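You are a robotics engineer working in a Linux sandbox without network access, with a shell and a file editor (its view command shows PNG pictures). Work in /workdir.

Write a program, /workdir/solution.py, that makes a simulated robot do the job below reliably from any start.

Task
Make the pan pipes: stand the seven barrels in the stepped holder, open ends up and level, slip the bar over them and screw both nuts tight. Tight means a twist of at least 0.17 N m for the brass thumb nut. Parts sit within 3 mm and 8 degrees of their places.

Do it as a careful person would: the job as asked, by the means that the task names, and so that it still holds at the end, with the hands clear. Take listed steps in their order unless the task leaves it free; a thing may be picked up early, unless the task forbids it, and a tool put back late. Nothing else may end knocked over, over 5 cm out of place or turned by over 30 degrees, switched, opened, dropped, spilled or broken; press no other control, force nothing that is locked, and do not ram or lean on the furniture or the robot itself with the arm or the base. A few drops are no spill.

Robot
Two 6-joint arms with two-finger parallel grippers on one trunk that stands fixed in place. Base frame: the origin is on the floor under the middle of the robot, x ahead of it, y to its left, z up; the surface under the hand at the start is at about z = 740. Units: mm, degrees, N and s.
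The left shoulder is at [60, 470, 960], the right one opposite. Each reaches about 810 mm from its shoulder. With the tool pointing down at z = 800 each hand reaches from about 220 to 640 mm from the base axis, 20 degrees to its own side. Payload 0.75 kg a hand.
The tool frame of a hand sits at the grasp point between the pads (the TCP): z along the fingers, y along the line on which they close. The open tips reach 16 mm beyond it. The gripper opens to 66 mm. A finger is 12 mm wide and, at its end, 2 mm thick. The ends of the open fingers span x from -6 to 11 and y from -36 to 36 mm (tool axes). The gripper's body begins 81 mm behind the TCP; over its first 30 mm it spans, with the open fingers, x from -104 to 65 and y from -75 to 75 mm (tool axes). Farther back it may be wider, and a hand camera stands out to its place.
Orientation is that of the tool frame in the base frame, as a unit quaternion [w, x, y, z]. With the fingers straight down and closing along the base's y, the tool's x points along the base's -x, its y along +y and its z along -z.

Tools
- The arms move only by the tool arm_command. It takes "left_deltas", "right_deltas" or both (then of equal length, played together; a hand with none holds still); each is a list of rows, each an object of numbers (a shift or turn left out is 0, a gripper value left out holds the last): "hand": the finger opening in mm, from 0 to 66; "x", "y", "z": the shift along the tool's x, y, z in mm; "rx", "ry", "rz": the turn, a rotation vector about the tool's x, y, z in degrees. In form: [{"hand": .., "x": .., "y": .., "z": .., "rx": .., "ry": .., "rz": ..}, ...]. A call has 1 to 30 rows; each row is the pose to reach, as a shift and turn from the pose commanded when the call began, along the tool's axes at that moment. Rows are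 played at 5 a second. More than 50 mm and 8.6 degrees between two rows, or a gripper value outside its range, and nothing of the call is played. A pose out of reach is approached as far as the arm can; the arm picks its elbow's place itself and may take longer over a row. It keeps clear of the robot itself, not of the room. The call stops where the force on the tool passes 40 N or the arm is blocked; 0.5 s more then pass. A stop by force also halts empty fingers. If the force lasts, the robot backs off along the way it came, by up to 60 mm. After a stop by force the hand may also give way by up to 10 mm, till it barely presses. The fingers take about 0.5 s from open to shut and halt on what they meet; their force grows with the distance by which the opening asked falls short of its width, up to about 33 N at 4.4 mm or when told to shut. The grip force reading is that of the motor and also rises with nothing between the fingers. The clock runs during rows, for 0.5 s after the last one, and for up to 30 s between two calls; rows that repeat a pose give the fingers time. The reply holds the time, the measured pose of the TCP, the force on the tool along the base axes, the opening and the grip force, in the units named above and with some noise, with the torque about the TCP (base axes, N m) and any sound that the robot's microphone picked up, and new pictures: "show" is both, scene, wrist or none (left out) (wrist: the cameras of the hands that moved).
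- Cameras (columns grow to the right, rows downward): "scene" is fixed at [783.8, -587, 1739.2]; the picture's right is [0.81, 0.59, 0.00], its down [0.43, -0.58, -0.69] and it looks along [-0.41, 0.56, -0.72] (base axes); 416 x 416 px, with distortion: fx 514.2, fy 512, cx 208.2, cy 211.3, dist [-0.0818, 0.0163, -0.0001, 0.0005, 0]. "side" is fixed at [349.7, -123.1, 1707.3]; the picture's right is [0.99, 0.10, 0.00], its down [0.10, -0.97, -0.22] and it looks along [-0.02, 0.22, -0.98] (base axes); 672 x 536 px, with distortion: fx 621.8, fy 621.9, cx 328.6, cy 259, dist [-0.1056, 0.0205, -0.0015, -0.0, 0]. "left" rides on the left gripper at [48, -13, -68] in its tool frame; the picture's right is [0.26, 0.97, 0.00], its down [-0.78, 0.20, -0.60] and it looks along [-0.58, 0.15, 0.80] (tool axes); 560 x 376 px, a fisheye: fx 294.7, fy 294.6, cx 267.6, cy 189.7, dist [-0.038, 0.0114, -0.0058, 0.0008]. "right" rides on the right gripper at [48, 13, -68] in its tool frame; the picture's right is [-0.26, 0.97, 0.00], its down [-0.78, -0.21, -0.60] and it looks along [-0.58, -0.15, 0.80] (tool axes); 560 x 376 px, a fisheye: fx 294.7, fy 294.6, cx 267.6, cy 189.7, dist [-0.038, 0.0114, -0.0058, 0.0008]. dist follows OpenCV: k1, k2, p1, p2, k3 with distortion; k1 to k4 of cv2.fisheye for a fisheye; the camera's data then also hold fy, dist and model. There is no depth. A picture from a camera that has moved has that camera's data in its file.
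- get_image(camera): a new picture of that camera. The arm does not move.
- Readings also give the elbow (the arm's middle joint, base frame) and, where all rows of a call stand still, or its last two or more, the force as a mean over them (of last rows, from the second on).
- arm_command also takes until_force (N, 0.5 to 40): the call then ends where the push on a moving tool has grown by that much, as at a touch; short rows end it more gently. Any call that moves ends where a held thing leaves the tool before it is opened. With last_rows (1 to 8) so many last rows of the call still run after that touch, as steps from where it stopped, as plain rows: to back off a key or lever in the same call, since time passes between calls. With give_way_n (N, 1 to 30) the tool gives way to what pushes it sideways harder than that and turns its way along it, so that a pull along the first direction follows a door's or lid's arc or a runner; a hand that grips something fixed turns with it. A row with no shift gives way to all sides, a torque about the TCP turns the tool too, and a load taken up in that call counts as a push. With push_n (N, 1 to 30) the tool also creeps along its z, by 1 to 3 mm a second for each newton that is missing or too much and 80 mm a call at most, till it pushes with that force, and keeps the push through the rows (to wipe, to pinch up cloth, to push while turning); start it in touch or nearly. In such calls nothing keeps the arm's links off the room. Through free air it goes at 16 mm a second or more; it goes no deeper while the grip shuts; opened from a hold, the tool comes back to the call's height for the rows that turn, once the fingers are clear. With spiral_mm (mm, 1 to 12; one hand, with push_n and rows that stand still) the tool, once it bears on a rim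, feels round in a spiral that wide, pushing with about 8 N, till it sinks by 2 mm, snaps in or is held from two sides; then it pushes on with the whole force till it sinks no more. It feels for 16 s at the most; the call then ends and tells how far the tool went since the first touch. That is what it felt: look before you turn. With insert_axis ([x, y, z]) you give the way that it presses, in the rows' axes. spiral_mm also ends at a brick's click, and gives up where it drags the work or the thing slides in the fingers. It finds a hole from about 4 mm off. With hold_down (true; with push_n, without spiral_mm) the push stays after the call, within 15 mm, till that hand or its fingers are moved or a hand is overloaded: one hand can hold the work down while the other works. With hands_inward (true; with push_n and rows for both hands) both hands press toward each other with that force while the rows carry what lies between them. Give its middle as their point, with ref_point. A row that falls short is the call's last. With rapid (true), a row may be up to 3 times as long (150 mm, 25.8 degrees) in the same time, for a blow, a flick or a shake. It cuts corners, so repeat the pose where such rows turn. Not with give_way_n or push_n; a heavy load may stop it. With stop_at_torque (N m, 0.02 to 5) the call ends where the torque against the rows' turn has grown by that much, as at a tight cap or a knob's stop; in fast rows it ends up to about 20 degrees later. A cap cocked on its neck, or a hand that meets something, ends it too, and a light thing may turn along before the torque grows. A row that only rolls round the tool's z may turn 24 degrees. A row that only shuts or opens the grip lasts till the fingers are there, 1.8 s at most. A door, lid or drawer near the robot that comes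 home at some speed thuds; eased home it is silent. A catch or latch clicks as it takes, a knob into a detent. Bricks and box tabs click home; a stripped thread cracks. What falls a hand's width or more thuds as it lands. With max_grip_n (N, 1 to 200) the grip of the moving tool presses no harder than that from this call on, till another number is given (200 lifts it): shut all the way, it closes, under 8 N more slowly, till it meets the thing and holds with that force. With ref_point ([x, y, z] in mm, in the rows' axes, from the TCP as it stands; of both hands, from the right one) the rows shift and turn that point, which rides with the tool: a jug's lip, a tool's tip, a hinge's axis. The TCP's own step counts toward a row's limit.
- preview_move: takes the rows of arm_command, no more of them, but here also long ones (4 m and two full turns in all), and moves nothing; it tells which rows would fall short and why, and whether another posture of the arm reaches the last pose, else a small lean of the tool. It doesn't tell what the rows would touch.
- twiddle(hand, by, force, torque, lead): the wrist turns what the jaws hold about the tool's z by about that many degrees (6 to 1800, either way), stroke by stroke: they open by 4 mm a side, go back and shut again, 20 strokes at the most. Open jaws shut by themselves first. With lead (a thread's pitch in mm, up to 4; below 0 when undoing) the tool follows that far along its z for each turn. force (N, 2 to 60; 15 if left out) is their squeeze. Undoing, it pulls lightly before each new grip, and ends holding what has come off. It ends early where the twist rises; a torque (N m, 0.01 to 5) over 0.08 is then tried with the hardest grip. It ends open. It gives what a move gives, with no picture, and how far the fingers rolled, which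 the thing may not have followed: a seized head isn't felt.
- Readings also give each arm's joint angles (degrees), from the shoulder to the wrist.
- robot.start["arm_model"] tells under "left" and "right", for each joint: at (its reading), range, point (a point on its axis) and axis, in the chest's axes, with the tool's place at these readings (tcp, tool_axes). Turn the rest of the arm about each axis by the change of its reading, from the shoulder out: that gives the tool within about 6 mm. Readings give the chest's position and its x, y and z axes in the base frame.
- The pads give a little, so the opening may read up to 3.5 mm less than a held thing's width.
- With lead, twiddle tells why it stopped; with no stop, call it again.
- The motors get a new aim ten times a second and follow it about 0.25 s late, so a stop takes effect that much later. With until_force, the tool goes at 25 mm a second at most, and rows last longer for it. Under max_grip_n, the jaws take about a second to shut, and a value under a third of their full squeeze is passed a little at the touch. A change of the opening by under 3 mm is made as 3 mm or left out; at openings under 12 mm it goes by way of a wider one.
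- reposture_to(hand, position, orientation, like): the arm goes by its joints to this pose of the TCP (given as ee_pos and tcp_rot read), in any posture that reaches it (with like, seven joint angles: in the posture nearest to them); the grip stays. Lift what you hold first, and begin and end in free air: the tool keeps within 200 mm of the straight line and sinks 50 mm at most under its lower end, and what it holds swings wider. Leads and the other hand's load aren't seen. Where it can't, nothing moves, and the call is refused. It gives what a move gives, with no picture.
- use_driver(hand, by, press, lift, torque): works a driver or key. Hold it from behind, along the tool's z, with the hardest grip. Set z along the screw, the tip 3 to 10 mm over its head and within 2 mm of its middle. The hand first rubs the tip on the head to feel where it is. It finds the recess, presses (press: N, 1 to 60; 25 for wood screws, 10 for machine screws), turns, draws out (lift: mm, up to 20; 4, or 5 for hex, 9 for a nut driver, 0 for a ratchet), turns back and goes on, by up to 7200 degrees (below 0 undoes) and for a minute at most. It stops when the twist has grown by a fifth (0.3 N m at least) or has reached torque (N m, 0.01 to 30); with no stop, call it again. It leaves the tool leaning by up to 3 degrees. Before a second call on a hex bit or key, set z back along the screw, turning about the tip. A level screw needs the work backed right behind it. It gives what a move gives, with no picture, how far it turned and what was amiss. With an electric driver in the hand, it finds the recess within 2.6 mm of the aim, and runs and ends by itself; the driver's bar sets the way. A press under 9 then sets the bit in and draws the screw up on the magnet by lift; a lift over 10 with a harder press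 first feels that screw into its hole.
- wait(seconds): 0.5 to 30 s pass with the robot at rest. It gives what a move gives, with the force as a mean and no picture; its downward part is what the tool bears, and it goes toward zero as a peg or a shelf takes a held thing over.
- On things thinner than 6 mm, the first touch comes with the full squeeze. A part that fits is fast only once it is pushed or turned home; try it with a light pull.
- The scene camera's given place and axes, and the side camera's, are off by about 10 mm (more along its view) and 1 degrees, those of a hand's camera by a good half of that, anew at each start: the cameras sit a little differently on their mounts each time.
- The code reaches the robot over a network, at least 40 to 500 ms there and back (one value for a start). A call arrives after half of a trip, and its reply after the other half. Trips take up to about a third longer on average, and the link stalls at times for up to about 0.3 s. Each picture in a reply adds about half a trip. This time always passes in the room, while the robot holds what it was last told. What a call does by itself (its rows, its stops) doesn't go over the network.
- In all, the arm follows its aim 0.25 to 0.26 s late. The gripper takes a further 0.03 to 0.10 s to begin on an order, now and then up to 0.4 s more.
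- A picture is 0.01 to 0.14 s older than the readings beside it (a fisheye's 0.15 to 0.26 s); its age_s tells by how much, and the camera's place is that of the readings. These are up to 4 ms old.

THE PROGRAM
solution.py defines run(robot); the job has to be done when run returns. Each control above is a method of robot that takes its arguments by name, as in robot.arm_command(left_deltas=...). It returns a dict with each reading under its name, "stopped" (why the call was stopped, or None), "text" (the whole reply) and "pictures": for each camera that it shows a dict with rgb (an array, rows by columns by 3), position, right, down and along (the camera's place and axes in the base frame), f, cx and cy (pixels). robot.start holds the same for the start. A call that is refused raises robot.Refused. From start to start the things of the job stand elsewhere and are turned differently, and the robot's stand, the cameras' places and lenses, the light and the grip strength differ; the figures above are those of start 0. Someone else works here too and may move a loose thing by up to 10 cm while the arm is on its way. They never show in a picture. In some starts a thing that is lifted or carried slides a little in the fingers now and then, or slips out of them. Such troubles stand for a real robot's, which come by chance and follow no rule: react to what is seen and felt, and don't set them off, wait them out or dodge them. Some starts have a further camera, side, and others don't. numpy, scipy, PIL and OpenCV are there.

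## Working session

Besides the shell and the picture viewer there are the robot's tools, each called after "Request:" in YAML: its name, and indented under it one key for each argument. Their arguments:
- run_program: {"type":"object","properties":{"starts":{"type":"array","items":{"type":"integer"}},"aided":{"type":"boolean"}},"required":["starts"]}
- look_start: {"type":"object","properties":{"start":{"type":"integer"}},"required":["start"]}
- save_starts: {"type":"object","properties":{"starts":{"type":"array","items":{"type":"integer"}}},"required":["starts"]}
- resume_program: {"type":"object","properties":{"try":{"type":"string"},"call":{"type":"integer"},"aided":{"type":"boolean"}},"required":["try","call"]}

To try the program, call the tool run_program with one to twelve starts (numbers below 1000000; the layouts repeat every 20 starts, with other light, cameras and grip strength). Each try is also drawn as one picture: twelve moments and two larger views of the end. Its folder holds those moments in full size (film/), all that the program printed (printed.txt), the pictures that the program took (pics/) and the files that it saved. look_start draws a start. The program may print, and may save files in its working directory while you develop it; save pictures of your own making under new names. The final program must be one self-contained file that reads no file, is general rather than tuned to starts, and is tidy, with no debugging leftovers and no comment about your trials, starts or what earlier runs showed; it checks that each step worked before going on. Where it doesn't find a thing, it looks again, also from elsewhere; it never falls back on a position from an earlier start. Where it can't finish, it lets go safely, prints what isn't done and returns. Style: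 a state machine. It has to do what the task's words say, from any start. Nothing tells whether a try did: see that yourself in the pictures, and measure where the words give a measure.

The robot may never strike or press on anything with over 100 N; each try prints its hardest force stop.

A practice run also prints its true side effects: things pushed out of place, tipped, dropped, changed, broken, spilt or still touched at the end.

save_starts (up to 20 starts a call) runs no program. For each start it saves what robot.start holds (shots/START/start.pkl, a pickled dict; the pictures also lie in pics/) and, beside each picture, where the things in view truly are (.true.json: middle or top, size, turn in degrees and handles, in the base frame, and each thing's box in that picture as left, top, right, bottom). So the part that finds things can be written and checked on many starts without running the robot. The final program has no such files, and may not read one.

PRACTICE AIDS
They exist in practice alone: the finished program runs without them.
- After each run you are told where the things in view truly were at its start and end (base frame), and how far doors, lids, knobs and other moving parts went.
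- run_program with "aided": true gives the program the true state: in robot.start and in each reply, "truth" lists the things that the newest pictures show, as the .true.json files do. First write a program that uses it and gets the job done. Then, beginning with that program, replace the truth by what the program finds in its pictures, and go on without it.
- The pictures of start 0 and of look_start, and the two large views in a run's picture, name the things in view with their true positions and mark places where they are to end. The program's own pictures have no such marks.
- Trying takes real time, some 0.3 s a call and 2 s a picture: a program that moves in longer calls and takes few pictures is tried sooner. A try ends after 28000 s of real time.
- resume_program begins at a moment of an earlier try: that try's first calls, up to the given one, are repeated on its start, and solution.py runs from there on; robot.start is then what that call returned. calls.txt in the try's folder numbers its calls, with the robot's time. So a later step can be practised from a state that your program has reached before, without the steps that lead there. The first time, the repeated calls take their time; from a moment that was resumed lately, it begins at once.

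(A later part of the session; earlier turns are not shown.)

Request:
run_program:
  starts: [0,1,2,4,7,12,13,15,17,19]
  aided: true

```text
start 0: the program ran to its end; ended at 1214 s after 446 calls; force stops 0; side effects: none; picture: runs/037_start0/film.png
truly, at the start (base frame, mm): red felt pen barrel middle [458.0, 255.0, 806.0], turned -90.0 degrees; orange felt pen barrel middle [398.0, -95.0, 800.0], turned -90.0 degrees; yellow felt pen barrel middle [458.0, -65.0, 794.0], turned -90.0 degrees; green felt pen barrel middle [458.0, 315.0, 792.0], turned -90.0 degrees; blue felt pen barrel middle [338.0, 225.0, 788.0], turned -90.0 degrees; purple felt pen barrel middle [398.0, 285.0, 784.0], turned -90.0 degrees; pink felt pen barrel middle [458.0, -125.0, 780.0], turned -90.0 degrees; slotted brown bar middle [348.0, 75.0, 763.0], turned -90.0 degrees; brass thumb nut middle [492.0, 296.0, 758.0], turned 108.0 degrees; brass thumb nut middle [305.0, -178.0, 753.0], turned 2.0 degrees; stepped pipe holder middle [443.0, 95.0, 806.0], turned -90.0 degrees; pan pipes kit board middle [398.0, 95.0, 758.0], turned -90.0 degrees
truly, at the end (base frame, mm): red felt pen barrel middle [443.0, 146.0, 814.0], turned -30.0 degrees; orange felt pen barrel middle [443.0, 129.0, 820.0], turned -120.0 degrees; yellow felt pen barrel middle [443.0, 112.0, 826.0], turned -134.0 degrees; green felt pen barrel middle [443.0, 94.0, 828.0], turned -45.0 degrees; blue felt pen barrel middle [443.0, 77.0, 832.0], turned 180.0 degrees; purple felt pen barrel middle [443.0, 61.0, 836.0], turned -60.0 degrees; pink felt pen barrel middle [442.0, 43.0, 840.0], turned -135.0 degrees; slotted brown bar middle [442.0, 95.0, 846.0], turned -90.0 degrees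; brass thumb nut middle [443.0, 182.0, 857.0], turned 47.0 degrees; brass thumb nut middle [443.0, 7.0, 863.0], turned 1.0 degrees; orange t-shirt middle [694.0, -394.0, 776.0], its own corners (two of the hem, then the upper outer ends) [[698.0, -473.0, 745.0], [690.0, -401.0, 745.0], [792.0, -344.0, 745.0], [617.0, -449.0, 745.0]], the middle of its top edge [717.0, -310.0, 749.0], 20% lying open
...........................................................
............................................................
............................................................
............................................................
............................................................
............................................................
............................................................
............................................................
............................................................
............................................................
............................................................
............................................................
............................................................
............................................................
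............................................................
............................................................
............................................................
............................................................
............................................................
............................................................
............................................................
............................................................
............................................................
............................................................
............................................................
............................................................
............................................................
............................................................
............................................................
............................................................
............................................................
............................................................
............................................................
............................................................
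............................................................
............................................................
............................................................
............................................................
............................................................
............................................................
............................................................

start 1: the program ran to its end; ended at 2003 s after 697 calls; force stops 0; side effects: none; picture: runs/037_start1/film.png
truly, at the start (base frame, mm): red felt pen barrel middle [458.0, 205.0, 806.0], turned -90.0 degrees; orange felt pen barrel middle [398.0, -145.0, 800.0], turned -90.0 degrees; yellow felt pen barrel middle [458.0, -115.0, 794.0], turned -90.0 degrees; green felt pen barrel middle [458.0, 265.0, 792.0], turned -90.0 degrees; blue felt pen barrel middle [338.0, 175.0, 788.0], turned -90.0 degrees; purple felt pen barrel middle [398.0, 235.0, 784.0], turned -90.0 degrees; pink felt pen barrel middle [458.0, -175.0, 780.0], turned -90.0 degrees; slotted brown bar middle [348.0, 25.0, 763.0], turned -90.0 degrees; brass thumb nut middle [497.0, 234.0, 758.0], turned -176.0 degrees; brass thumb nut middle [342.0, -214.0, 758.0], turned -142.0 degrees; stepped pipe holder middle [443.0, 45.0, 806.0], turned -90.0 degrees; pan pipes kit board middle [398.0, 45.0, 758.0], turned -90.0 degrees
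truly, at the end (base frame, mm): red felt pen barrel middle [443.0, 97.0, 814.0], turned 0.0 degrees; orange felt pen barrel middle [443.0, 79.0, 820.0], turned -149.0 degrees; yellow felt pen barrel middle [443.0, 62.0, 826.0], turned -135.0 degrees; green felt pen barrel middle [443.0, 45.0, 828.0], turned -135.0 degrees; blue felt pen barrel middle [443.0, 29.0, 832.0], turned -15.0 degrees; purple felt pen barrel middle [443.0, 12.0, 836.0], turned -75.0 degrees; pink felt pen barrel middle [443.0, -5.0, 840.0], turned -120.0 degrees; slotted brown bar middle [443.0, 46.0, 846.0], turned -90.0 degrees; brass thumb nut middle [443.0, 133.0, 863.0], turned 30.0 degrees; brass thumb nut middle [443.0, -43.0, 863.0], turned 1.0 degrees; orange t-shirt middle [694.0, -444.0, 776.0], its own corners (two of the hem, then the upper outer ends) [[698.0, -523.0, 745.0], [690.0, -451.0, 745.0], [792.0, -394.0, 745.0], [617.0, -499.0, 745.0]], the middle of its top edge [717.0, -360.0, 749.0], 20% lying open
...........................................................
............................................................
............................................................
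............................................................
............................................................
............................................................
............................................................
............................................................
............................................................
............................................................
............................................................
............................................................
............................................................
............................................................
............................................................
............................................................
............................................................
............................................................
............................................................
............................................................
............................................................
............................................................
............................................................
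............................................................
............................................................
............................................................
............................................................
............................................................
............................................................
............................................................
............................................................
............................................................
............................................................
............................................................
............................................................
............................................................
............................................................
............................................................
............................................................
............................................................
............................................................

start 2: the program ran to its end; ended at 1826 s after 624 calls; force stops 0; side effects: none; picture: runs/037_start2/film.png
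truly, at the start (base frame, mm): red felt pen barrel middle [508.0, 205.0, 806.0], turned -90.0 degrees; orange felt pen barrel middle [448.0, -145.0, 800.0], turned -90.0 degrees; yellow felt pen barrel middle [508.0, -115.0, 794.0], turned -90.0 degrees; green felt pen barrel middle [508.0, 265.0, 792.0], turned -90.0 degrees; blue felt pen barrel middle [388.0, 175.0, 788.0], turned -90.0 degrees; purple felt pen barrel middle [448.0, 235.0, 784.0], turned -90.0 degrees; pink felt pen barrel middle [508.0, -175.0, 780.0], turned -90.0 degrees; slotted brown bar middle [398.0, 25.0, 763.0], turned -90.0 degrees; brass thumb nut middle [409.0, 233.0, 758.0], turned 81.0 degrees; brass thumb nut middle [502.0, -275.0, 747.0], turned 123.0 degrees; stepped pipe holder middle [493.0, 45.0, 806.0], turned -90.0 degrees; pan pipes kit board middle [448.0, 45.0, 758.0], turned -90.0 degrees
truly, at the end (base frame, mm): red felt pen barrel middle [493.0, 96.0, 814.0], turned -1.0 degrees; orange felt pen barrel middle [493.0, 78.0, 820.0], turned -135.0 degrees; yellow felt pen barrel middle [493.0, 62.0, 826.0], turned -2.0 degrees; green felt pen barrel middle [493.0, 45.0, 828.0], turned -61.0 degrees; blue felt pen barrel middle [493.0, 28.0, 832.0], turned -60.0 degrees; purple felt pen barrel middle [493.0, 11.0, 836.0], turned -45.0 degrees; pink felt pen barrel middle [493.0, -6.0, 840.0], turned -120.0 degrees; slotted brown bar middle [493.0, 45.0, 846.0], turned -90.0 degrees; brass thumb nut middle [493.0, 133.0, 863.0], turned -27.0 degrees; brass thumb nut middle [493.0, -43.0, 863.0], turned -72.0 degrees
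...........................................................
............................................................
............................................................
............................................................
............................................................
............................................................
............................................................
............................................................
............................................................
............................................................
............................................................
............................................................
............................................................
............................................................
............................................................
............................................................
............................................................
............................................................
............................................................
............................................................
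............................................................
............................................................
............................................................
............................................................
............................................................
............................................................
............................................................
............................................................
............................................................
............................................................
............................................................
............................................................
............................................................
............................................................
............................................................
............................................................
............................................................
............................................................
............................................................
............................................................
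............................................................

start 4: the program ran to its end; ended at 2305 s after 764 calls; force stops 0; side effects: none; picture: runs/037_start4/film.png
truly, at the start (base frame, mm): red felt pen barrel middle [458.0, 305.0, 806.0], turned -90.0 degrees; orange felt pen barrel middle [398.0, -45.0, 800.0], turned -90.0 degrees; yellow felt pen barrel middle [458.0, -15.0, 794.0], turned -90.0 degrees; green felt pen barrel middle [458.0, 365.0, 792.0], turned -90.0 degrees; blue felt pen barrel middle [338.0, 275.0, 788.0], turned -90.0 degrees; purple felt pen barrel middle [398.0, 335.0, 784.0], turned -90.0 degrees; pink felt pen barrel middle [458.0, -75.0, 780.0], turned -90.0 degrees; slotted brown bar middle [348.0, 125.0, 763.0], turned -90.0 degrees; brass thumb nut middle [328.0, 345.0, 758.0], turned 90.0 degrees; brass thumb nut middle [378.0, -152.0, 747.0], turned -64.0 degrees; stepped pipe holder middle [443.0, 145.0, 806.0], turned -90.0 degrees; pan pipes kit board middle [398.0, 145.0, 758.0], turned -90.0 degrees
truly, at the end (base frame, mm): red felt pen barrel middle [443.0, 196.0, 814.0], turned -15.0 degrees; orange felt pen barrel middle [443.0, 179.0, 820.0], turned 59.0 degrees; yellow felt pen barrel middle [443.0, 162.0, 826.0], turned 46.0 degrees; green felt pen barrel middle [443.0, 145.0, 828.0], turned -59.0 degrees; blue felt pen barrel middle [443.0, 128.0, 832.0], turned -61.0 degrees; purple felt pen barrel middle [443.0, 111.0, 836.0], turned -120.0 degrees; pink felt pen barrel middle [443.0, 94.0, 840.0], turned -121.0 degrees; slotted brown bar middle [443.0, 146.0, 846.0], turned -90.0 degrees; brass thumb nut middle [443.0, 233.0, 863.0], turned -12.0 degrees; brass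 thumb nut middle [443.0, 57.0, 863.0], turned 171.0 degrees; stepped pipe holder middle [443.0, 145.0, 806.0], turned -90.0 degrees; pan pipes kit board middle [398.0, 145.0, 758.0], turned -90.0 degrees
...........................................................
............................................................
............................................................
............................................................
............................................................
............................................................
............................................................
............................................................
............................................................
............................................................
............................................................
............................................................
............................................................
............................................................
............................................................
............................................................
............................................................
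............................................................
............................................................
............................................................
............................................................
............................................................
............................................................
............................................................
............................................................
............................................................
............................................................
............................................................
............................................................
............................................................
............................................................
............................................................
............................................................
............................................................
............................................................
............................................................
............................................................
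............................................................
............................................................
............................................................
............................................................

start 7: the program ran to its end; ended at 1518 s after 543 calls; force stops 0; side effects: none; picture: runs/037_start7/film.png
truly, at the start (base frame, mm): red felt pen barrel middle [408.0, 205.0, 806.0], turned -90.0 degrees; orange felt pen barrel middle [348.0, -145.0, 800.0], turned -90.0 degrees; yellow felt pen barrel middle [408.0, -115.0, 794.0], turned -90.0 degrees; green felt pen barrel middle [408.0, 265.0, 792.0], turned -90.0 degrees; blue felt pen barrel middle [288.0, 175.0, 788.0], turned -90.0 degrees; purple felt pen barrel middle [348.0, 235.0, 784.0], turned -90.0 degrees; pink felt pen barrel middle [408.0, -175.0, 780.0], turned -90.0 degrees; slotted brown bar middle [298.0, 25.0, 763.0], turned -90.0 degrees; brass thumb nut middle [278.0, 245.0, 758.0], turned 90.0 degrees; brass thumb nut middle [448.0, -211.0, 758.0], turned 171.0 degrees; stepped pipe holder middle [393.0, 45.0, 806.0], turned -90.0 degrees; pan pipes kit board middle [348.0, 45.0, 758.0], turned -90.0 degrees
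truly, at the end (base frame, mm): red felt pen barrel middle [393.0, 96.0, 814.0], turned -89.0 degrees; orange felt pen barrel middle [393.0, 79.0, 820.0], turned -149.0 degrees; yellow felt pen barrel middle [393.0, 61.0, 826.0], turned 45.0 degrees; green felt pen barrel middle [393.0, 45.0, 828.0], turned 90.0 degrees; blue felt pen barrel middle [393.0, 27.0, 832.0], turned 60.0 degrees; purple felt pen barrel middle [393.0, 11.0, 836.0], turned -89.0 degrees; pink felt pen barrel middle [393.0, -6.0, 840.0], turned -105.0 degrees; slotted brown bar middle [393.0, 44.0, 846.0], turned -90.0 degrees; brass thumb nut middle [393.0, 133.0, 863.0], turned 47.0 degrees; brass thumb nut middle [393.0, -43.0, 863.0], turned -58.0 degrees; orange t-shirt middle [644.0, -444.0, 776.0], its own corners (two of the hem, then the upper outer ends) [[648.0, -523.0, 745.0], [640.0, -451.0, 745.0], [742.0, -395.0, 745.0], [567.0, -499.0, 745.0]], the middle of its top edge [667.0, -360.0, 749.0], 20% lying open; white washing tub middle [653.0, -447.0, 780.0], turned 0.0 degrees
...........................................................
............................................................
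............................................................
............................................................
............................................................
............................................................
............................................................
............................................................
............................................................
............................................................
............................................................
............................................................
............................................................
............................................................
............................................................
............................................................
............................................................
............................................................
............................................................
............................................................
............................................................
............................................................
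............................................................
............................................................
............................................................
............................................................
............................................................
............................................................
............................................................
............................................................
............................................................
............................................................
............................................................
............................................................
............................................................
............................................................
............................................................
............................................................
............................................................
............................................................
............................................................

start 12: the program ran to its end; ended at 1331 s after 521 calls; force stops 0; side effects: none; picture: runs/037_start12/film.png
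truly, at the start (base frame, mm): red felt pen barrel middle [508.0, 205.0, 806.0], turned -90.0 degrees; orange felt pen barrel middle [448.0, -145.0, 800.0], turned -90.0 degrees; yellow felt pen barrel middle [508.0, -115.0, 794.0], turned -90.0 degrees; green felt pen barrel middle [508.0, 265.0, 792.0], turned -90.0 degrees; blue felt pen barrel middle [388.0, 175.0, 788.0], turned -90.0 degrees; purple felt pen barrel middle [448.0, 235.0, 784.0], turned -90.0 degrees; pink felt pen barrel middle [508.0, -175.0, 780.0], turned -90.0 degrees; slotted brown bar middle [398.0, 25.0, 763.0], turned -90.0 degrees; brass thumb nut middle [378.0, 245.0, 758.0], turned 90.0 degrees; brass thumb nut middle [358.0, -195.0, 758.0], turned -13.0 degrees; stepped pipe holder middle [493.0, 45.0, 806.0], turned -90.0 degrees; pan pipes kit board middle [448.0, 45.0, 758.0], turned -90.0 degrees
truly, at the end (base frame, mm): red felt pen barrel middle [493.0, 95.0, 814.0], turned -46.0 degrees; orange felt pen barrel middle [493.0, 78.0, 820.0], turned -135.0 degrees; yellow felt pen barrel middle [493.0, 62.0, 826.0], turned -136.0 degrees; green felt pen barrel middle [493.0, 45.0, 828.0], turned -60.0 degrees; blue felt pen barrel middle [493.0, 28.0, 832.0], turned -60.0 degrees; purple felt pen barrel middle [493.0, 11.0, 836.0], turned -90.0 degrees; pink felt pen barrel middle [493.0, -6.0, 840.0], turned -121.0 degrees; slotted brown bar middle [493.0, 45.0, 846.0], turned -90.0 degrees; brass thumb nut middle [493.0, 133.0, 863.0], turned -123.0 degrees; brass thumb nut middle [493.0, -43.0, 863.0], turned -136.0 degrees
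...........................................................
............................................................
............................................................
............................................................
............................................................
............................................................
............................................................
............................................................
............................................................
............................................................
............................................................
............................................................
............................................................
............................................................
............................................................
............................................................
............................................................
............................................................
............................................................
............................................................
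............................................................
............................................................
............................................................
............................................................
............................................................
............................................................
............................................................
............................................................
............................................................
............................................................
............................................................
............................................................
............................................................
............................................................
............................................................
............................................................
............................................................
............................................................
............................................................
............................................................
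............................................................

start 13: the program ran to its end; ended at 1675 s after 569 calls; force stops 0; side effects: none; picture: runs/037_start13/film.png
truly, at the start (base frame, mm): red felt pen barrel middle [458.0, 205.0, 806.0], turned -90.0 degrees; orange felt pen barrel middle [398.0, -145.0, 800.0], turned -90.0 degrees; yellow felt pen barrel middle [458.0, -115.0, 794.0], turned -90.0 degrees; green felt pen barrel middle [458.0, 265.0, 792.0], turned -90.0 degrees; blue felt pen barrel middle [338.0, 175.0, 788.0], turned -90.0 degrees; purple felt pen barrel middle [398.0, 235.0, 784.0], turned -90.0 degrees; pink felt pen barrel middle [458.0, -175.0, 780.0], turned -90.0 degrees; slotted brown bar middle [348.0, 25.0, 763.0], turned -90.0 degrees; brass thumb nut middle [499.0, 187.0, 758.0], turned 94.0 degrees; brass thumb nut middle [424.0, -210.0, 758.0], turned -88.0 degrees; stepped pipe holder middle [443.0, 45.0, 806.0], turned -90.0 degrees; pan pipes kit board middle [398.0, 45.0, 758.0], turned -90.0 degrees
truly, at the end (base frame, mm): red felt pen barrel middle [442.0, 97.0, 814.0], turned -125.0 degrees; orange felt pen barrel middle [442.0, 80.0, 820.0], turned -165.0 degrees; yellow felt pen barrel middle [442.0, 62.0, 826.0], turned -91.0 degrees; green felt pen barrel middle [442.0, 46.0, 828.0], turned -75.0 degrees; blue felt pen barrel middle [442.0, 29.0, 832.0], turned 1.0 degrees; purple felt pen barrel middle [442.0, 12.0, 836.0], turned -75.0 degrees; pink felt pen barrel middle [442.0, -6.0, 840.0], turned -150.0 degrees; slotted brown bar middle [443.0, 46.0, 846.0], turned -90.0 degrees; brass thumb nut middle [443.0, -43.0, 863.0], turned -90.0 degrees; brass thumb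 nut middle [443.0, 133.0, 863.0], turned 116.0 degrees; orange t-shirt middle [694.0, -444.0, 776.0], its own corners (two of the hem, then the upper outer ends) [[698.0, -523.0, 745.0], [690.0, -451.0, 745.0], [792.0, -395.0, 745.0], [617.0, -499.0, 745.0]], the middle of its top edge [717.0, -360.0, 749.0], 20% lying open
...........................................................
............................................................
............................................................
............................................................
............................................................
............................................................
............................................................
............................................................
............................................................
............................................................
............................................................
............................................................
............................................................
............................................................
............................................................
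............................................................
............................................................
............................................................
............................................................
............................................................
............................................................
............................................................
............................................................
............................................................
............................................................
............................................................
............................................................
............................................................
............................................................
............................................................
............................................................
............................................................
............................................................
............................................................
............................................................
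............................................................
............................................................
............................................................
............................................................
............................................................
............................................................

start 15: the program ran to its end; ended at 1454 s after 529 calls; force stops 0; side effects: none; picture: runs/037_start15/film.png
truly, at the start (base frame, mm): red felt pen barrel middle [508.0, 205.0, 806.0], turned -90.0 degrees; orange felt pen barrel middle [448.0, -145.0, 800.0], turned -90.0 degrees; yellow felt pen barrel middle [508.0, -115.0, 794.0], turned -90.0 degrees; green felt pen barrel middle [508.0, 265.0, 792.0], turned -90.0 degrees; blue felt pen barrel middle [388.0, 175.0, 788.0], turned -90.0 degrees; purple felt pen barrel middle [448.0, 235.0, 784.0], turned -90.0 degrees; pink felt pen barrel middle [508.0, -175.0, 780.0], turned -90.0 degrees; slotted brown bar middle [398.0, 25.0, 763.0], turned -90.0 degrees; brass thumb nut middle [349.0, 187.0, 758.0], turned 13.0 degrees; brass thumb nut middle [435.0, -183.0, 758.0], turned 137.0 degrees; stepped pipe holder middle [493.0, 45.0, 806.0], turned -90.0 degrees; pan pipes kit board middle [448.0, 45.0, 758.0], turned -90.0 degrees
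truly, at the end (base frame, mm): red felt pen barrel middle [492.0, 96.0, 814.0], turned 15.0 degrees; orange felt pen barrel middle [492.0, 78.0, 820.0], turned -135.0 degrees; yellow felt pen barrel middle [493.0, 61.0, 826.0], turned -105.0 degrees; green felt pen barrel middle [493.0, 45.0, 828.0], turned -61.0 degrees; blue felt pen barrel middle [493.0, 28.0, 832.0], turned -60.0 degrees; purple felt pen barrel middle [493.0, 11.0, 836.0], turned -60.0 degrees; pink felt pen barrel middle [493.0, -7.0, 840.0], turned -122.0 degrees; slotted brown bar middle [493.0, 44.0, 846.0], turned -90.0 degrees; brass thumb nut middle [493.0, 133.0, 863.0], turned -74.0 degrees; brass thumb nut middle [493.0, -43.0, 863.0], turned 151.0 degrees
...........................................................
............................................................
............................................................
............................................................
............................................................
............................................................
............................................................
............................................................
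............................................................
............................................................
............................................................
............................................................
............................................................
............................................................
............................................................
............................................................
............................................................
............................................................
............................................................
............................................................
............................................................
............................................................
............................................................
............................................................
............................................................
............................................................
............................................................
............................................................
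............................................................
............................................................
............................................................
............................................................
............................................................
............................................................
............................................................
............................................................
............................................................
............................................................
............................................................
............................................................
............................................................

start 17: the program ran to its end; ended at 2540 s after 774 calls; force stops 0; side effects: none; picture: runs/037_start17/film.png
truly, at the start (base frame, mm): red felt pen barrel middle [408.0, 205.0, 806.0], turned -90.0 degrees; orange felt pen barrel middle [348.0, -145.0, 800.0], turned -90.0 degrees; yellow felt pen barrel middle [408.0, -115.0, 794.0], turned -90.0 degrees; green felt pen barrel middle [408.0, 265.0, 792.0], turned -90.0 degrees; blue felt pen barrel middle [288.0, 175.0, 788.0], turned -90.0 degrees; purple felt pen barrel middle [348.0, 235.0, 784.0], turned -90.0 degrees; pink felt pen barrel middle [408.0, -175.0, 780.0], turned -90.0 degrees; slotted brown bar middle [298.0, 25.0, 763.0], turned -90.0 degrees; brass thumb nut middle [494.0, 188.0, 747.0], turned -76.0 degrees; brass thumb nut middle [372.0, -185.0, 758.0], turned -100.0 degrees; stepped pipe holder middle [393.0, 45.0, 806.0], turned -90.0 degrees; pan pipes kit board middle [348.0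, 45.0, 758.0], turned -90.0 degrees
truly, at the end (base frame, mm): red felt pen barrel middle [392.0, 96.0, 814.0], turned 105.0 degrees; orange felt pen barrel middle [393.0, 78.0, 820.0], turned -135.0 degrees; yellow felt pen barrel middle [393.0, 62.0, 826.0], turned -104.0 degrees; green felt pen barrel middle [393.0, 44.0, 828.0], turned -60.0 degrees; blue felt pen barrel middle [393.0, 27.0, 832.0], turned 89.0 degrees; purple felt pen barrel middle [392.0, 10.0, 836.0], turned -90.0 degrees; pink felt pen barrel middle [393.0, -7.0, 840.0], turned -151.0 degrees; slotted brown bar middle [392.0, 44.0, 846.0], turned -90.0 degrees; brass thumb nut middle [393.0, 133.0, 863.0], turned 118.0 degrees; brass thumb nut middle [393.0, -43.0, 863.0], turned -59.0 degrees; orange t-shirt middle [644.0, -444.0, 776.0], its own corners (two of the hem, then the upper outer ends) [[648.0, -523.0, 745.0], [640.0, -451.0, 745.0], [742.0, -395.0, 745.0], [567.0, -499.0, 745.0]], the middle of its top edge [667.0, -360.0, 749.0], 20% lying open; white washing tub middle [653.0, -447.0, 780.0], turned 0.0 degrees
...........................................................
............................................................
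............................................................
............................................................
............................................................
............................................................
............................................................
............................................................
............................................................
............................................................
............................................................
............................................................
............................................................
............................................................
............................................................
............................................................
............................................................
............................................................
............................................................
............................................................
............................................................
............................................................
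............................................................
............................................................
............................................................
............................................................
............................................................
............................................................
............................................................
............................................................
............................................................
............................................................
............................................................
............................................................
............................................................
............................................................
............................................................
............................................................
............................................................
............................................................
............................................................

start 19: the program ran to its end; ended at 2723 s after 789 calls; force stops 0; side effects: pipe nut1 on the floor; picture: runs/037_start19/film.png
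truly, at the start (base frame, mm): red felt pen barrel middle [458.0, 305.0, 806.0], turned -90.0 degrees; orange felt pen barrel middle [398.0, -45.0, 800.0], turned -90.0 degrees; yellow felt pen barrel middle [458.0, -15.0, 794.0], turned -90.0 degrees; green felt pen barrel middle [458.0, 365.0, 792.0], turned -90.0 degrees; blue felt pen barrel middle [338.0, 275.0, 788.0], turned -90.0 degrees; purple felt pen barrel middle [398.0, 335.0, 784.0], turned -90.0 degrees; pink felt pen barrel middle [458.0, -75.0, 780.0], turned -90.0 degrees; slotted brown bar middle [348.0, 125.0, 763.0], turned -90.0 degrees; brass thumb nut middle [328.0, 345.0, 758.0], turned 90.0 degrees; brass thumb nut middle [437.0, -137.0, 747.0], turned -165.0 degrees; stepped pipe holder middle [443.0, 145.0, 806.0], turned -90.0 degrees; pan pipes kit board middle [398.0, 145.0, 758.0], turned -90.0 degrees
truly, at the end (base frame, mm): red felt pen barrel middle [443.0, 196.0, 814.0], turned 0.0 degrees; orange felt pen barrel middle [443.0, 179.0, 820.0], turned 45.0 degrees; yellow felt pen barrel middle [443.0, 161.0, 826.0], turned 45.0 degrees; green felt pen barrel middle [443.0, 145.0, 828.0], turned -60.0 degrees; blue felt pen barrel middle [443.0, 128.0, 832.0], turned -15.0 degrees; purple felt pen barrel middle [443.0, 111.0, 836.0], turned 140.0 degrees; pink felt pen barrel middle [443.0, 94.0, 840.0], turned -122.0 degrees; slotted brown bar middle [442.0, 144.0, 846.0], turned -90.0 degrees; brass thumb nut middle [443.0, 233.0, 863.0], turned -16.0 degrees; brass thumb nut middle [271.0, -628.0, 7.0], turned -27.0 degrees; stepped pipe holder middle [443.0, 145.0, 806.0], turned -90.0 degrees
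...........................................................
............................................................
............................................................
............................................................
............................................................
............................................................
............................................................
............................................................
............................................................
............................................................
............................................................
............................................................
............................................................
............................................................
............................................................
............................................................
............................................................
............................................................
............................................................
............................................................
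............................................................
............................................................
............................................................
............................................................
............................................................
............................................................
............................................................
............................................................
............................................................
............................................................
............................................................
............................................................
............................................................
............................................................
............................................................
............................................................
............................................................
............................................................
............................................................
............................................................
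............................................................
```

```bash
cd /workdir; cp old/final_031.py solution.py; for r in runs/037_*; do echo "### $r"; grep -v '^\.\.\.\|^  look\|^      \|^== \(recover\|carry\|insert\|pick\|search\|wake\|survey\|inspect\)' $r/printed.txt | sed 's/array(//g; s/z\[[^]]*\]//' | cut -c1-190 | uniq -c | sed 's/^ *//'; done
```

```text
### runs/037_start0
1 DROPPED left nut 1 t 596.3 call 271 f 1.00 [ 45.7  88.7 150.6]  [([ 63., 129.,  18.]), 180), ([ -93., -273.,   13.]), 90)]
1 left nut: it slipped out
1 RECOVERED left nut t 662.0
1 DROPPED left nut 2 t 675.4 call 295 f 1.00 [ 46.6  87.2 150.9]  [([ 45.,  87., 117.]), 180), ([ -93., -273.,   13.]), 90)]
1 left nut: it slipped out
1 RECOVERED and on the stud left nut t 714.5
1 == lay right nut call 335 t 828 real 887
1    !sound 363 heard thud
1 DROPPED right nut 1 t 919.5 call 366 f 0.34 [ -9.8 -46.4 149.7]  [([ 45.,  87., 117.]), 180), ([ -2., -84.,  18.]), 180)]
1 right nut: it slipped out
1 == lay right nut call 391 t 1026 real 1086
1 == lay right nut call 416 t 1117 real 1192
1 RECOVERED right nut t 1170.2
1 DROPPED right nut 2 t 1189.6 call 441 f 1.00 [ 45.8 -89.3 151.9]  [([ 45.,  87., 117.]), 180), ([ 45., -88., 123.]), 0)]
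1 right nut: it slipped out
1 RECOVERED and on the stud right nut t 1206.5
1 == leave right nut call 445 t 1206 real 1286
1 The pan pipes are made.
1 END t 1214.1 calls 446 real 1291
### runs/037_start1
1    !sound 262 heard thud
1 DROPPED left nut 1 t 603.3 call 265 f 0.10 [ 95.7 177.4 146.8]  [([ 95., 179.,  18.]), 0), ([ -56., -259.,   18.]), 0)]
1 left nut: it slipped out
1 RECOVERED left nut t 651.4
1 DROPPED left nut 2 t 662.2 call 286 f 0.45 [ 75.8 134.9 147.6]  [([148., 106.,   7.]), 180), ([ -56., -259.,   18.]), 0)]
1 left nut: it slipped out
1 == lay left nut call 315 t 776 real 833
1 RECOVERED left nut t 854.9
1 DROPPED left nut 3 t 872.0 call 346 f 1.00 [ 44.9  83.9 150.1]  [([ 36.,  65., 124.]), 127), ([ -56., -259.,   18.]), 0)]
1 left nut: it slipped out
1 == lay left nut call 362 t 935 real 1004
1 == lay left nut call 388 t 1020 real 1109
1 RECOVERED left nut t 1088.6
1    !sound 413 heard thud
1 DROPPED left nut 4 t 1099.6 call 416 f 0.18 [-38.2 185.9 156.6]  [([-21., 223.,  18.]), 180), ([ -56., -259.,   18.]), 0)]
1 left nut: it slipped out
1 == lay left nut call 438 t 1188 real 1303
1 == lay left nut call 462 t 1269 real 1396
1 RECOVERED and on the stud left nut t 1365.5
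1    !sound 523 heard thud
1 DROPPED right nut 1 t 1447.3 call 526 f 0.57 [  18.5 -151.7  157.3]  [([ 45.,  88., 123.]), 0), ([  20., -153.,   18.]), 0)]
1 right nut: it slipped out
1 RECOVERED right nut t 1487.9
1    !sound 541 heard thud
1 DROPPED right nut 2 t 1498.5 call 544 f 0.21 [  29.4 -138.7  150.1]  [([ 45.,  88., 123.]), 0), ([  29., -139.,   18.]), 0)]
1 right nut: it slipped out
1 RECOVERED right nut t 1553.2
1    !sound 562 heard thud
1 DROPPED right nut 3 t 1564.4 call 565 f 0.90 [ 43.6 -90.6 151.8]  [([ 45.,  88., 123.]), 0), ([  24., -134.,   18.]), 180)]
1 right nut: it slipped out
1 == lay right nut call 597 t 1687 real 1795
1 RECOVERED right nut t 1766.2
1    !sound 624 heard thud
1 DROPPED right nut 4 t 1778.8 call 627 f 0.67 [ -49.1 -127.2  147.9]  [([ 45.,  88., 123.]), 0), ([ -41., -165.,   18.]), 180)]
1 right nut: it slipped out
1 == lay right nut call 654 t 1884 real 1977
1 RECOVERED and on the stud right nut t 1994.9
1 == leave right nut call 695 t 1995 real 2088
1 The pan pipes are made.
1 END t 2003.3 calls 697 real 2093
### runs/037_start12
2 yellow: it did not go in
1    !sound 321 heard thud
1 DROPPED left nut 1 t 670.3 call 324 f 0.37 [-20.9 154.7 151.9]  [([-21., 154.,  18.]), 0), ([ -90., -240.,   18.]), 0)]
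1 left nut: it slipped out
1 left nut: it is not where it should be
1 RECOVERED left nut t 794.1
1 DROPPED left nut 2 t 812.3 call 365 f 0.83 [ 32.2  83.9 150.2]  [([-20.,  72.,  18.]), 180), ([ -90., -240.,   18.]), 0)]
1 left nut: it slipped out
1 == lay left nut call 393 t 920 real 967
1 == lay left nut call 416 t 1005 real 1068
1 RECOVERED left nut t 1058.5
1    !sound 437 heard thud
1 DROPPED left nut 3 t 1068.4 call 440 f 0.16 [-37.5 186.  148.2]  [([-38., 187.,  18.]), 0), ([ -90., -240.,   18.]), 0)]
1 left nut: it slipped out
1 RECOVERED left nut t 1125.0
1 DROPPED left nut 4 t 1142.4 call 464 f 1.00 [ 46.3  85.3 150.8]  [([ 45.,  88., 123.]), 0), ([ -90., -240.,   18.]), 0)]
1 left nut: it slipped out
1 RECOVERED and on the stud left nut t 1160.8
1    !sound 491 heard thud
1 DROPPED right nut 1 t 1241.0 call 494 f 0.12 [ -70.3 -219.4  145.7]  [([ 45.,  88., 123.]), 0), ([ -70., -219.,   18.]), 0)]
1 right nut: it slipped out
1 RECOVERED right nut t 1290.7
1 DROPPED right nut 2 t 1304.8 call 514 f 1.00 [ 45.4 -88.7 149.4]  [([ 45.,  88., 123.]), 0), ([ 45., -88., 123.]), 0)]
1 right nut: it slipped out
1 RECOVERED and on the stud right nut t 1322.2
1 == leave right nut call 519 t 1322 real 1364
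1 The pan pipes are made.
1 END t 1330.9 calls 521 real 1368
### runs/037_start13
1    !sound 271 heard thud
1 DROPPED left nut 1 t 612.5 call 274 f 0.85 [ 51.1  97.4 150.7]  [([117., 134.,  14.]), 134), ([  26., -255.,   18.]), 0)]
1 left nut: it slipped out
1 == lay left nut call 300 t 725 real 759
1 left nut: it is not where it should be
1 RECOVERED left nut t 882.1
1    !sound 342 heard thud
1 DROPPED left nut 2 t 894.1 call 345 f 0.38 [ 27.3   4.1 152.1]  [([117., 134.,  14.]), 135), ([ 5., 47., 24.]), 90)]
1 left nut: it slipped out
1 == lay left nut call 373 t 1006 real 1024
1 RECOVERED left nut t 1073.8
1    !sound 398 heard thud
1 DROPPED left nut 3 t 1085.6 call 401 f 0.52 [  3.9 144.7 152.4]  [([117., 134.,  14.]), 135), ([  4., 145.,  18.]), 0)]
1 left nut: it slipped out
1 RECOVERED left nut t 1143.3
1 DROPPED left nut 4 t 1156.9 call 424 f 1.00 [ 44.9  86.8 150.8]  [([117., 134.,  14.]), 135), ([ 45.,  88., 123.]), 0)]
1 left nut: it slipped out
1 RECOVERED and on the stud left nut t 1174.9
1 == lay right nut call 453 t 1277 real 1293
1 == lay right nut call 476 t 1356 real 1379
1 == lay right nut call 501 t 1440 real 1473
1 == lay right nut call 528 t 1536 real 1583
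1 DROPPED right nut 1 t 1637.2 call 560 f 1.00 [ 45.  -87.1 152.1]  [([ 45., -88., 123.]), 0), ([ 45.,  88., 123.]), 0)]
1 right nut: it slipped out
1 RECOVERED and on the stud right nut t 1665.7
1 == leave right nut call 567 t 1666 real 1693
1 The pan pipes are made.
1 END t 1674.5 calls 569 real 1698
### runs/037_start15
1    !sound 274 heard thud
1 DROPPED left nut 1 t 626.3 call 277 f 0.21 [-68.2 124.7 149.2]  [([-68., 124.,  36.]), 0), ([ -13., -228.,   18.]), 0)]
1 left nut: it slipped out
1 RECOVERED left nut t 681.8
1    !sound 297 heard thud
1 DROPPED left nut 2 t 692.2 call 300 f 0.48 [-10.4 101.6 151. ]  [([-13., 101.,  18.]), 0), ([ -13., -228.,   18.]), 0)]
1 left nut: it slipped out
1 RECOVERED left nut t 751.1
1    !sound 322 heard thud
1 DROPPED left nut 3 t 761.7 call 325 f 0.59 [ 23.5  91.7 151.1]  [([ 1., 92., 18.]), 0), ([ -13., -228.,   18.]), 0)]
1 left nut: it slipped out
1 RECOVERED left nut t 820.9
1    !stopped 344 stopped in row 7 (left hand): the held thing left the tool; the commanded pose is now the measured one
1 left nut: stopped in row 7 (left hand): the held thing left the tool; the commanded pose is now the measured one
1 left nut: it slipped out
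1 == drag left nut call 353 t 854 real 889
1    WAY from [-5.1 74.4 23.1]  ('left', 'th5 az-0', 'lean 0', [ 8.6, -1.6, 15.4]), [-48.,   0.,   0.]))
1 == lay left nut call 400 t 1030 real 1063
1 left nut: it slid in the fingers
1 RECOVERED and on the stud left nut t 1124.9
1    !sound 462 heard thud
1 DROPPED right nut 1 t 1213.8 call 465 f 0.92 [ 42.3 -97.6 148.1]  [([ 45.,  88., 123.]), 0), ([  14., -148.,   18.]), 180)]
1 right nut: it slipped out
1 == lay right nut call 494 t 1332 real 1391
1 RECOVERED right nut t 1395.0
1 DROPPED right nut 2 t 1409.9 call 519 f 1.00 [ 45.  -89.3 150.9]  [([ 45.,  88., 123.]), 0), ([ 45., -88., 123.]), 0)]
1 right nut: it slipped out
1 RECOVERED and on the stud right nut t 1446.1
1 == leave right nut call 528 t 1446 real 1498
1 The pan pipes are made.
1 END t 1454.3 calls 529 real 1505
### runs/037_start17
1 == lay left nut call 264 t 666 real 714
1 left nut: it is not where it should be
1    !sound 301 heard thud
1 DROPPED left nut 1 t 814.3 call 304 f 0.24 [-40.5 -75.3 161.5]  [([ -2., -57.,  18.]), 0), ([  24., -230.,   18.]), 0)]
1 left nut: it slipped out
1 RECOVERED left nut t 911.1
1    !sound 329 heard thud
1 DROPPED left nut 2 t 925.7 call 332 f 0.51 [ 27.7  27.  149.2]  [([ 3., 98., 24.]), 90), ([  24., -230.,   18.]), 0)]
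1 left nut: it slipped out
1 == drag left nut call 348 t 996 real 1026
1    WAY from [ 7.9 92.3 23. ]  ('left', 'th15 az-0', 'lean 0', [ 8.6, -1.6, 15.4]), [-26., -15.,   0.]))
1 == lay left nut call 380 t 1131 real 1166
1 == lay left nut call 406 t 1225 real 1283
1 RECOVERED left nut t 1296.3
1 DROPPED left nut 3 t 1308.8 call 436 f 1.00 [ 46.4  87.  150.4]  [([ 45.,  88., 123.]), 0), ([  24., -230.,   18.]), 0)]
1 left nut: it slipped out
1 RECOVERED and on the stud left nut t 1335.2
1    !sound 465 heard thud
1 DROPPED right nut 1 t 1428.6 call 468 f 0.88 [  48.3 -103.3  151.4]  [([ 45.,  88., 123.]), 0), ([   9., -125.,   24.]), 90)]
1 right nut: it slipped out
1 == lay right nut call 496 t 1552 real 1599
1 right nut: it is not where it should be
1 == lay right nut call 535 t 1702 real 1748
1 RECOVERED right nut t 1780.3
1    !sound 562 heard thud
1 DROPPED right nut 2 t 1793.6 call 565 f 0.97 [ 42.2 -90.  149.8]  [([ 45.,  88., 123.]), 0), ([-10., -87.,  24.]), 90)]
1 right nut: it slipped out
1 == lay right nut call 591 t 1903 real 1931
1 right nut: it is not where it should be
1 == lay right nut call 629 t 2051 real 2074
1 RECOVERED right nut t 2125.8
1    !sound 654 heard thud
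1 DROPPED right nut 3 t 2138.4 call 657 f 0.22 [ -38.6 -133.7  146.9]  [([ 45.,  88., 123.]), 0), ([ -39., -133.,   18.]), 0)]
1 right nut: it slipped out
1 RECOVERED right nut t 2204.9
1    !sound 679 heard thud
1 DROPPED right nut 4 t 2222.1 call 682 f 0.58 [  10.  -107.6  150. ]  [([ 45.,  88., 123.]), 0), ([ -20., -108.,   18.]), 180)]
1 right nut: it slipped out
1 == lay right nut call 705 t 2328 real 2311
1 == lay right nut call 736 t 2432 real 2404
1 RECOVERED and on the stud right nut t 2534.1
1 == leave right nut call 773 t 2534 real 2500
1 The pan pipes are made.
1 END t 2540.3 calls 774 real 2504
### runs/037_start19
1    !sound 260 heard thud
1 DROPPED left nut 1 t 605.8 call 263 f 0.51 [ -5.  142.8 153.8]  [([ -7., 144.,  18.]), 0), ([  39., -282.,    7.]), 0)]
1 left nut: it slipped out
1 RECOVERED left nut t 650.9
1    !sound 279 heard thud
1 DROPPED left nut 2 t 662.9 call 282 f 0.24 [  2.8 129.8 145.8]  [([  2., 130.,  18.]), 0), ([  39., -282.,    7.]), 0)]
1 left nut: it slipped out
1 RECOVERED left nut t 701.4
1    !stopped 295 stopped in row 5 (left hand): the held thing left the tool; the commanded pose is now the measured one
1 left nut: stopped in row 5 (left hand): the held thing left the tool; the commanded pose is now the measured one
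1 left nut: it slipped out
1 RECOVERED left nut t 757.4
1    !sound 313 heard thud
1 DROPPED left nut 4 t 769.4 call 316 f 0.40 [ 14.5 111.  148.2]  [([-33., 101.,  18.]), 0), ([  39., -282.,    7.]), 0)]
1 left nut: it slipped out
1    !stopped 333 stopped in row 9 (left hand): the held thing left the tool; the commanded pose is now the measured one
1 left nut: stopped in row 9 (left hand): the held thing left the tool; the commanded pose is now the measured one
1 left nut: it slipped out
1 RECOVERED and on the stud left nut t 909.8
1    !sound 385 heard thud
1 DROPPED right nut 1 t 992.6 call 388 f 0.54 [  59.8 -181.7  148.3]  [([ 45.,  88., 123.]), 0), ([  60., -182.,   24.]), 90)]
1 right nut: it slipped out
1 == lay right nut call 412 t 1081 real 1112
1 RECOVERED right nut t 1157.2
1    !sound 437 heard thud
1    !sound 439 heard thud, thud
1 DROPPED right nut 2 t 1176.5 call 440 f 0.77 [  20.1 -100.2  150.5]  [([ 45.,  88., 123.]), 0), ([-127., -773., -733.]), 180)]
1 right nut: it slipped out
8 right nut: it is nowhere to be seen
1 GAVE UP right nut t 2719.3
1 == give_up right nut call 788 t 2719 real 2533
1 == leave right nut call 788 t 2719 real 2533
1 Not done: right nut
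1 END t 2723.2 calls 789 real 2536
### runs/037_start2
1    !sound 257 heard thud
1 DROPPED left nut 1 t 612.3 call 260 f 0.16 [-21.9 169.1 147.3]  [([-36., 151.,  18.]), 180), ([  54., -320.,    7.]), 0)]
1 left nut: it slipped out
1 == lay left nut call 279 t 694 real 741
1 == lay left nut call 305 t 783 real 840
1 RECOVERED left nut t 843.3
1    !sound 327 heard thud
1 DROPPED left nut 2 t 856.6 call 330 f 0.69 [ 24.4 121.7 152.9]  [([ 24., 127.,  18.]), 180), ([  54., -320.,    7.]), 0)]
1 left nut: it slipped out
1 RECOVERED left nut t 899.3
1 DROPPED left nut 3 t 911.7 call 349 f 0.39 [ 31.6 112.5 147.8]  [([ 27., 141.,  18.]), 180), ([  54., -320.,    7.]), 0)]
1 left nut: it slipped out
1 == lay left nut call 371 t 1008 real 1066
1 == lay left nut call 394 t 1096 real 1163
1 RECOVERED left nut t 1152.9
1 DROPPED left nut 4 t 1169.6 call 419 f 0.69 [ 20.4 122.1 154.6]  [([ 20., 150.,  18.]), 180), ([  54., -320.,    7.]), 0)]
1 left nut: it slipped out
1 == lay left nut call 445 t 1271 real 1355
1 == lay left nut call 470 t 1350 real 1438
1 RECOVERED and on the stud left nut t 1483.5
1 DROPPED right nut 1 t 1558.5 call 552 f 1.00 [ 48.  -91.  153.6]  [([ 45.,  88., 123.]), 0), ([ -67., -154.,   24.]), 90)]
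1 right nut: it slipped out
1 == lay right nut call 588 t 1713 real 1810
1 RECOVERED right nut t 1771.9
1 DROPPED right nut 2 t 1783.7 call 614 f 1.00 [ 45.9 -87.5 155.4]  [([ 45.,  88., 123.]), 0), ([ 45., -88., 123.]), 0)]
1 right nut: it slipped out
1 RECOVERED and on the stud right nut t 1817.0
1 == leave right nut call 622 t 1817 real 1905
1 The pan pipes are made.
1 END t 1826.3 calls 624 real 1910
### runs/037_start4
1    !sound 264 heard thud
1 DROPPED left nut 1 t 610.5 call 267 f 0.70 [ 17.3 128.2 145.6]  [([ 17., 127.,  18.]), 0), ([ -20., -297.,    7.]), 0)]
1 left nut: it slipped out
1 RECOVERED left nut t 653.6
1    !sound 284 heard thud
1 DROPPED left nut 2 t 665.1 call 287 f 0.31 [ 23.7 117.1 145.4]  [([-34., 163.,  18.]), 180), ([ -20., -297.,    7.]), 0)]
1 left nut: it slipped out
1 == lay left nut call 313 t 774 real 825
1 RECOVERED left nut t 829.9
1    !sound 335 heard thud
1 DROPPED left nut 3 t 847.7 call 338 f 0.94 [ 39.   91.9 149.3]  [([  3., 100.,  18.]), 180), ([ -20., -297.,    7.]), 0)]
1 left nut: it slipped out
1 == lay left nut call 361 t 939 real 996
1 == lay left nut call 386 t 1029 real 1105
1 RECOVERED left nut t 1087.9
1 DROPPED left nut 4 t 1098.9 call 411 f 0.69 [ 43.2 136.3 148.4]  [([ 42., 138.,  23.]), 52), ([ -20., -297.,    7.]), 0)]
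1 left nut: it slipped out
1 == lay left nut call 430 t 1167 real 1253
1 RECOVERED and on the stud left nut t 1252.0
1    !sound 487 heard thud
1 DROPPED right nut 1 t 1340.3 call 490 f 0.35 [  18.  -237.   148.4]  [([ 45.,  88., 123.]), 0), ([   6., -354.,    7.]), 180)]
1 right nut: it slipped out
1 == lay right nut call 520 t 1465 real 1564
1 == lay right nut call 548 t 1567 real 1675
1 == lay right nut call 579 t 1669 real 1778
1 RECOVERED right nut t 1729.0
1    !sound 603 heard thud
1 DROPPED right nut 2 t 1741.9 call 606 f 0.66 [ 75.8  23.4 156.5]  [([ 45.,  88., 123.]), 0), ([75., 24., 18.]), 0)]
1 right nut: it slipped out
1 RECOVERED right nut t 1790.8
1    !sound 622 heard thud
1 DROPPED right nut 3 t 1802.7 call 625 f 0.75 [ 52.6 -62.6 151.7]  [([ 45.,  88., 123.]), 0), ([ 99., -74.,  24.]), 90)]
1 right nut: it slipped out
1 == drag right nut call 636 t 1849 real 1952
1    WAY from [ 95.1 -69.   23. ]  ('right', 'th45 az75', 'lean 0', [ 8.6, -1.6, 15.4]), [  -0., -102.,    0.]))
1 == drag right nut call 662 t 1958 real 2050
1    WAY from [103.3 -85.7  25. ]  ('right', 'th45 az75', 'lean 0', [ 8.6, -1.6, 15.4]), [  -0., -120.,    0.]))
1 == lay right nut call 693 t 2084 real 2181
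1 RECOVERED right nut t 2169.2
1 DROPPED right nut 4 t 2187.1 call 725 f 0.97 [ 42.7 -93.3 153.3]  [([ 45.,  88., 123.]), 0), ([  33., -193.,   18.]), 0)]
1 right nut: it slipped out
1 RECOVERED and on the stud right nut t 2298.1
1 == leave right nut call 763 t 2298 real 2370
1 The pan pipes are made.
1 END t 2305.0 calls 764 real 2375
### runs/037_start7
1    !sound 280 heard thud
1 DROPPED left nut 1 t 654.0 call 283 f 0.61 [ -0.6 125.3 151. ]  [([  0., 126.,  18.]), 0), ([ 100., -256.,   18.]), 0)]
1 left nut: it slipped out
1 RECOVERED left nut t 712.9
1 DROPPED left nut 2 t 723.5 call 306 f 0.55 [ 25.  101.1 149.2]  [([-11., 106.,  18.]), 0), ([ 100., -256.,   18.]), 0)]
1 left nut: it slipped out
1 RECOVERED left nut t 822.8
1 DROPPED left nut 3 t 841.0 call 341 f 1.00 [ 46.   86.4 153.1]  [([ 45.,  88., 123.]), 0), ([ 100., -256.,   18.]), 0)]
1 left nut: it slipped out
1 RECOVERED and on the stud left nut t 880.0
1    !sound 369 heard thud
1 DROPPED right nut 1 t 951.1 call 372 f 0.97 [ 51.6 -92.  152.3]  [([ 45.,  88., 123.]), 0), ([ 141., -204.,    7.]), 0)]
1 right nut: it slipped out
1 RECOVERED right nut t 1054.5
1    !sound 403 heard thud
1 DROPPED right nut 2 t 1065.6 call 406 f 0.79 [  70.5 -112.4  151.7]  [([ 45.,  88., 123.]), 0), ([ 107., -167.,   18.]), 0)]
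1 right nut: it slipped out
1 RECOVERED right nut t 1131.8
1    !sound 426 heard thud
1 DROPPED right nut 3 t 1142.9 call 429 f 0.94 [ 49.8 -94.5 151.9]  [([ 45.,  88., 123.]), 0), ([ 134., -180.,    7.]), 180)]
1 right nut: it slipped out
1 == lay right nut call 459 t 1264 real 1289
1 == lay right nut call 483 t 1346 real 1388
1 RECOVERED right nut t 1416.6
1    !sound 508 heard thud
1 DROPPED right nut 4 t 1429.7 call 511 f 0.46 [  -6.8 -119.4  149.6]  [([ 45.,  88., 123.]), 0), ([  -8., -119.,   18.]), 0)]
1 right nut: it slipped out
1 RECOVERED and on the stud right nut t 1512.0
1 == leave right nut call 542 t 1512 real 1544
1 The pan pipes are made.
1 END t 1517.8 calls 543 real 1551
```

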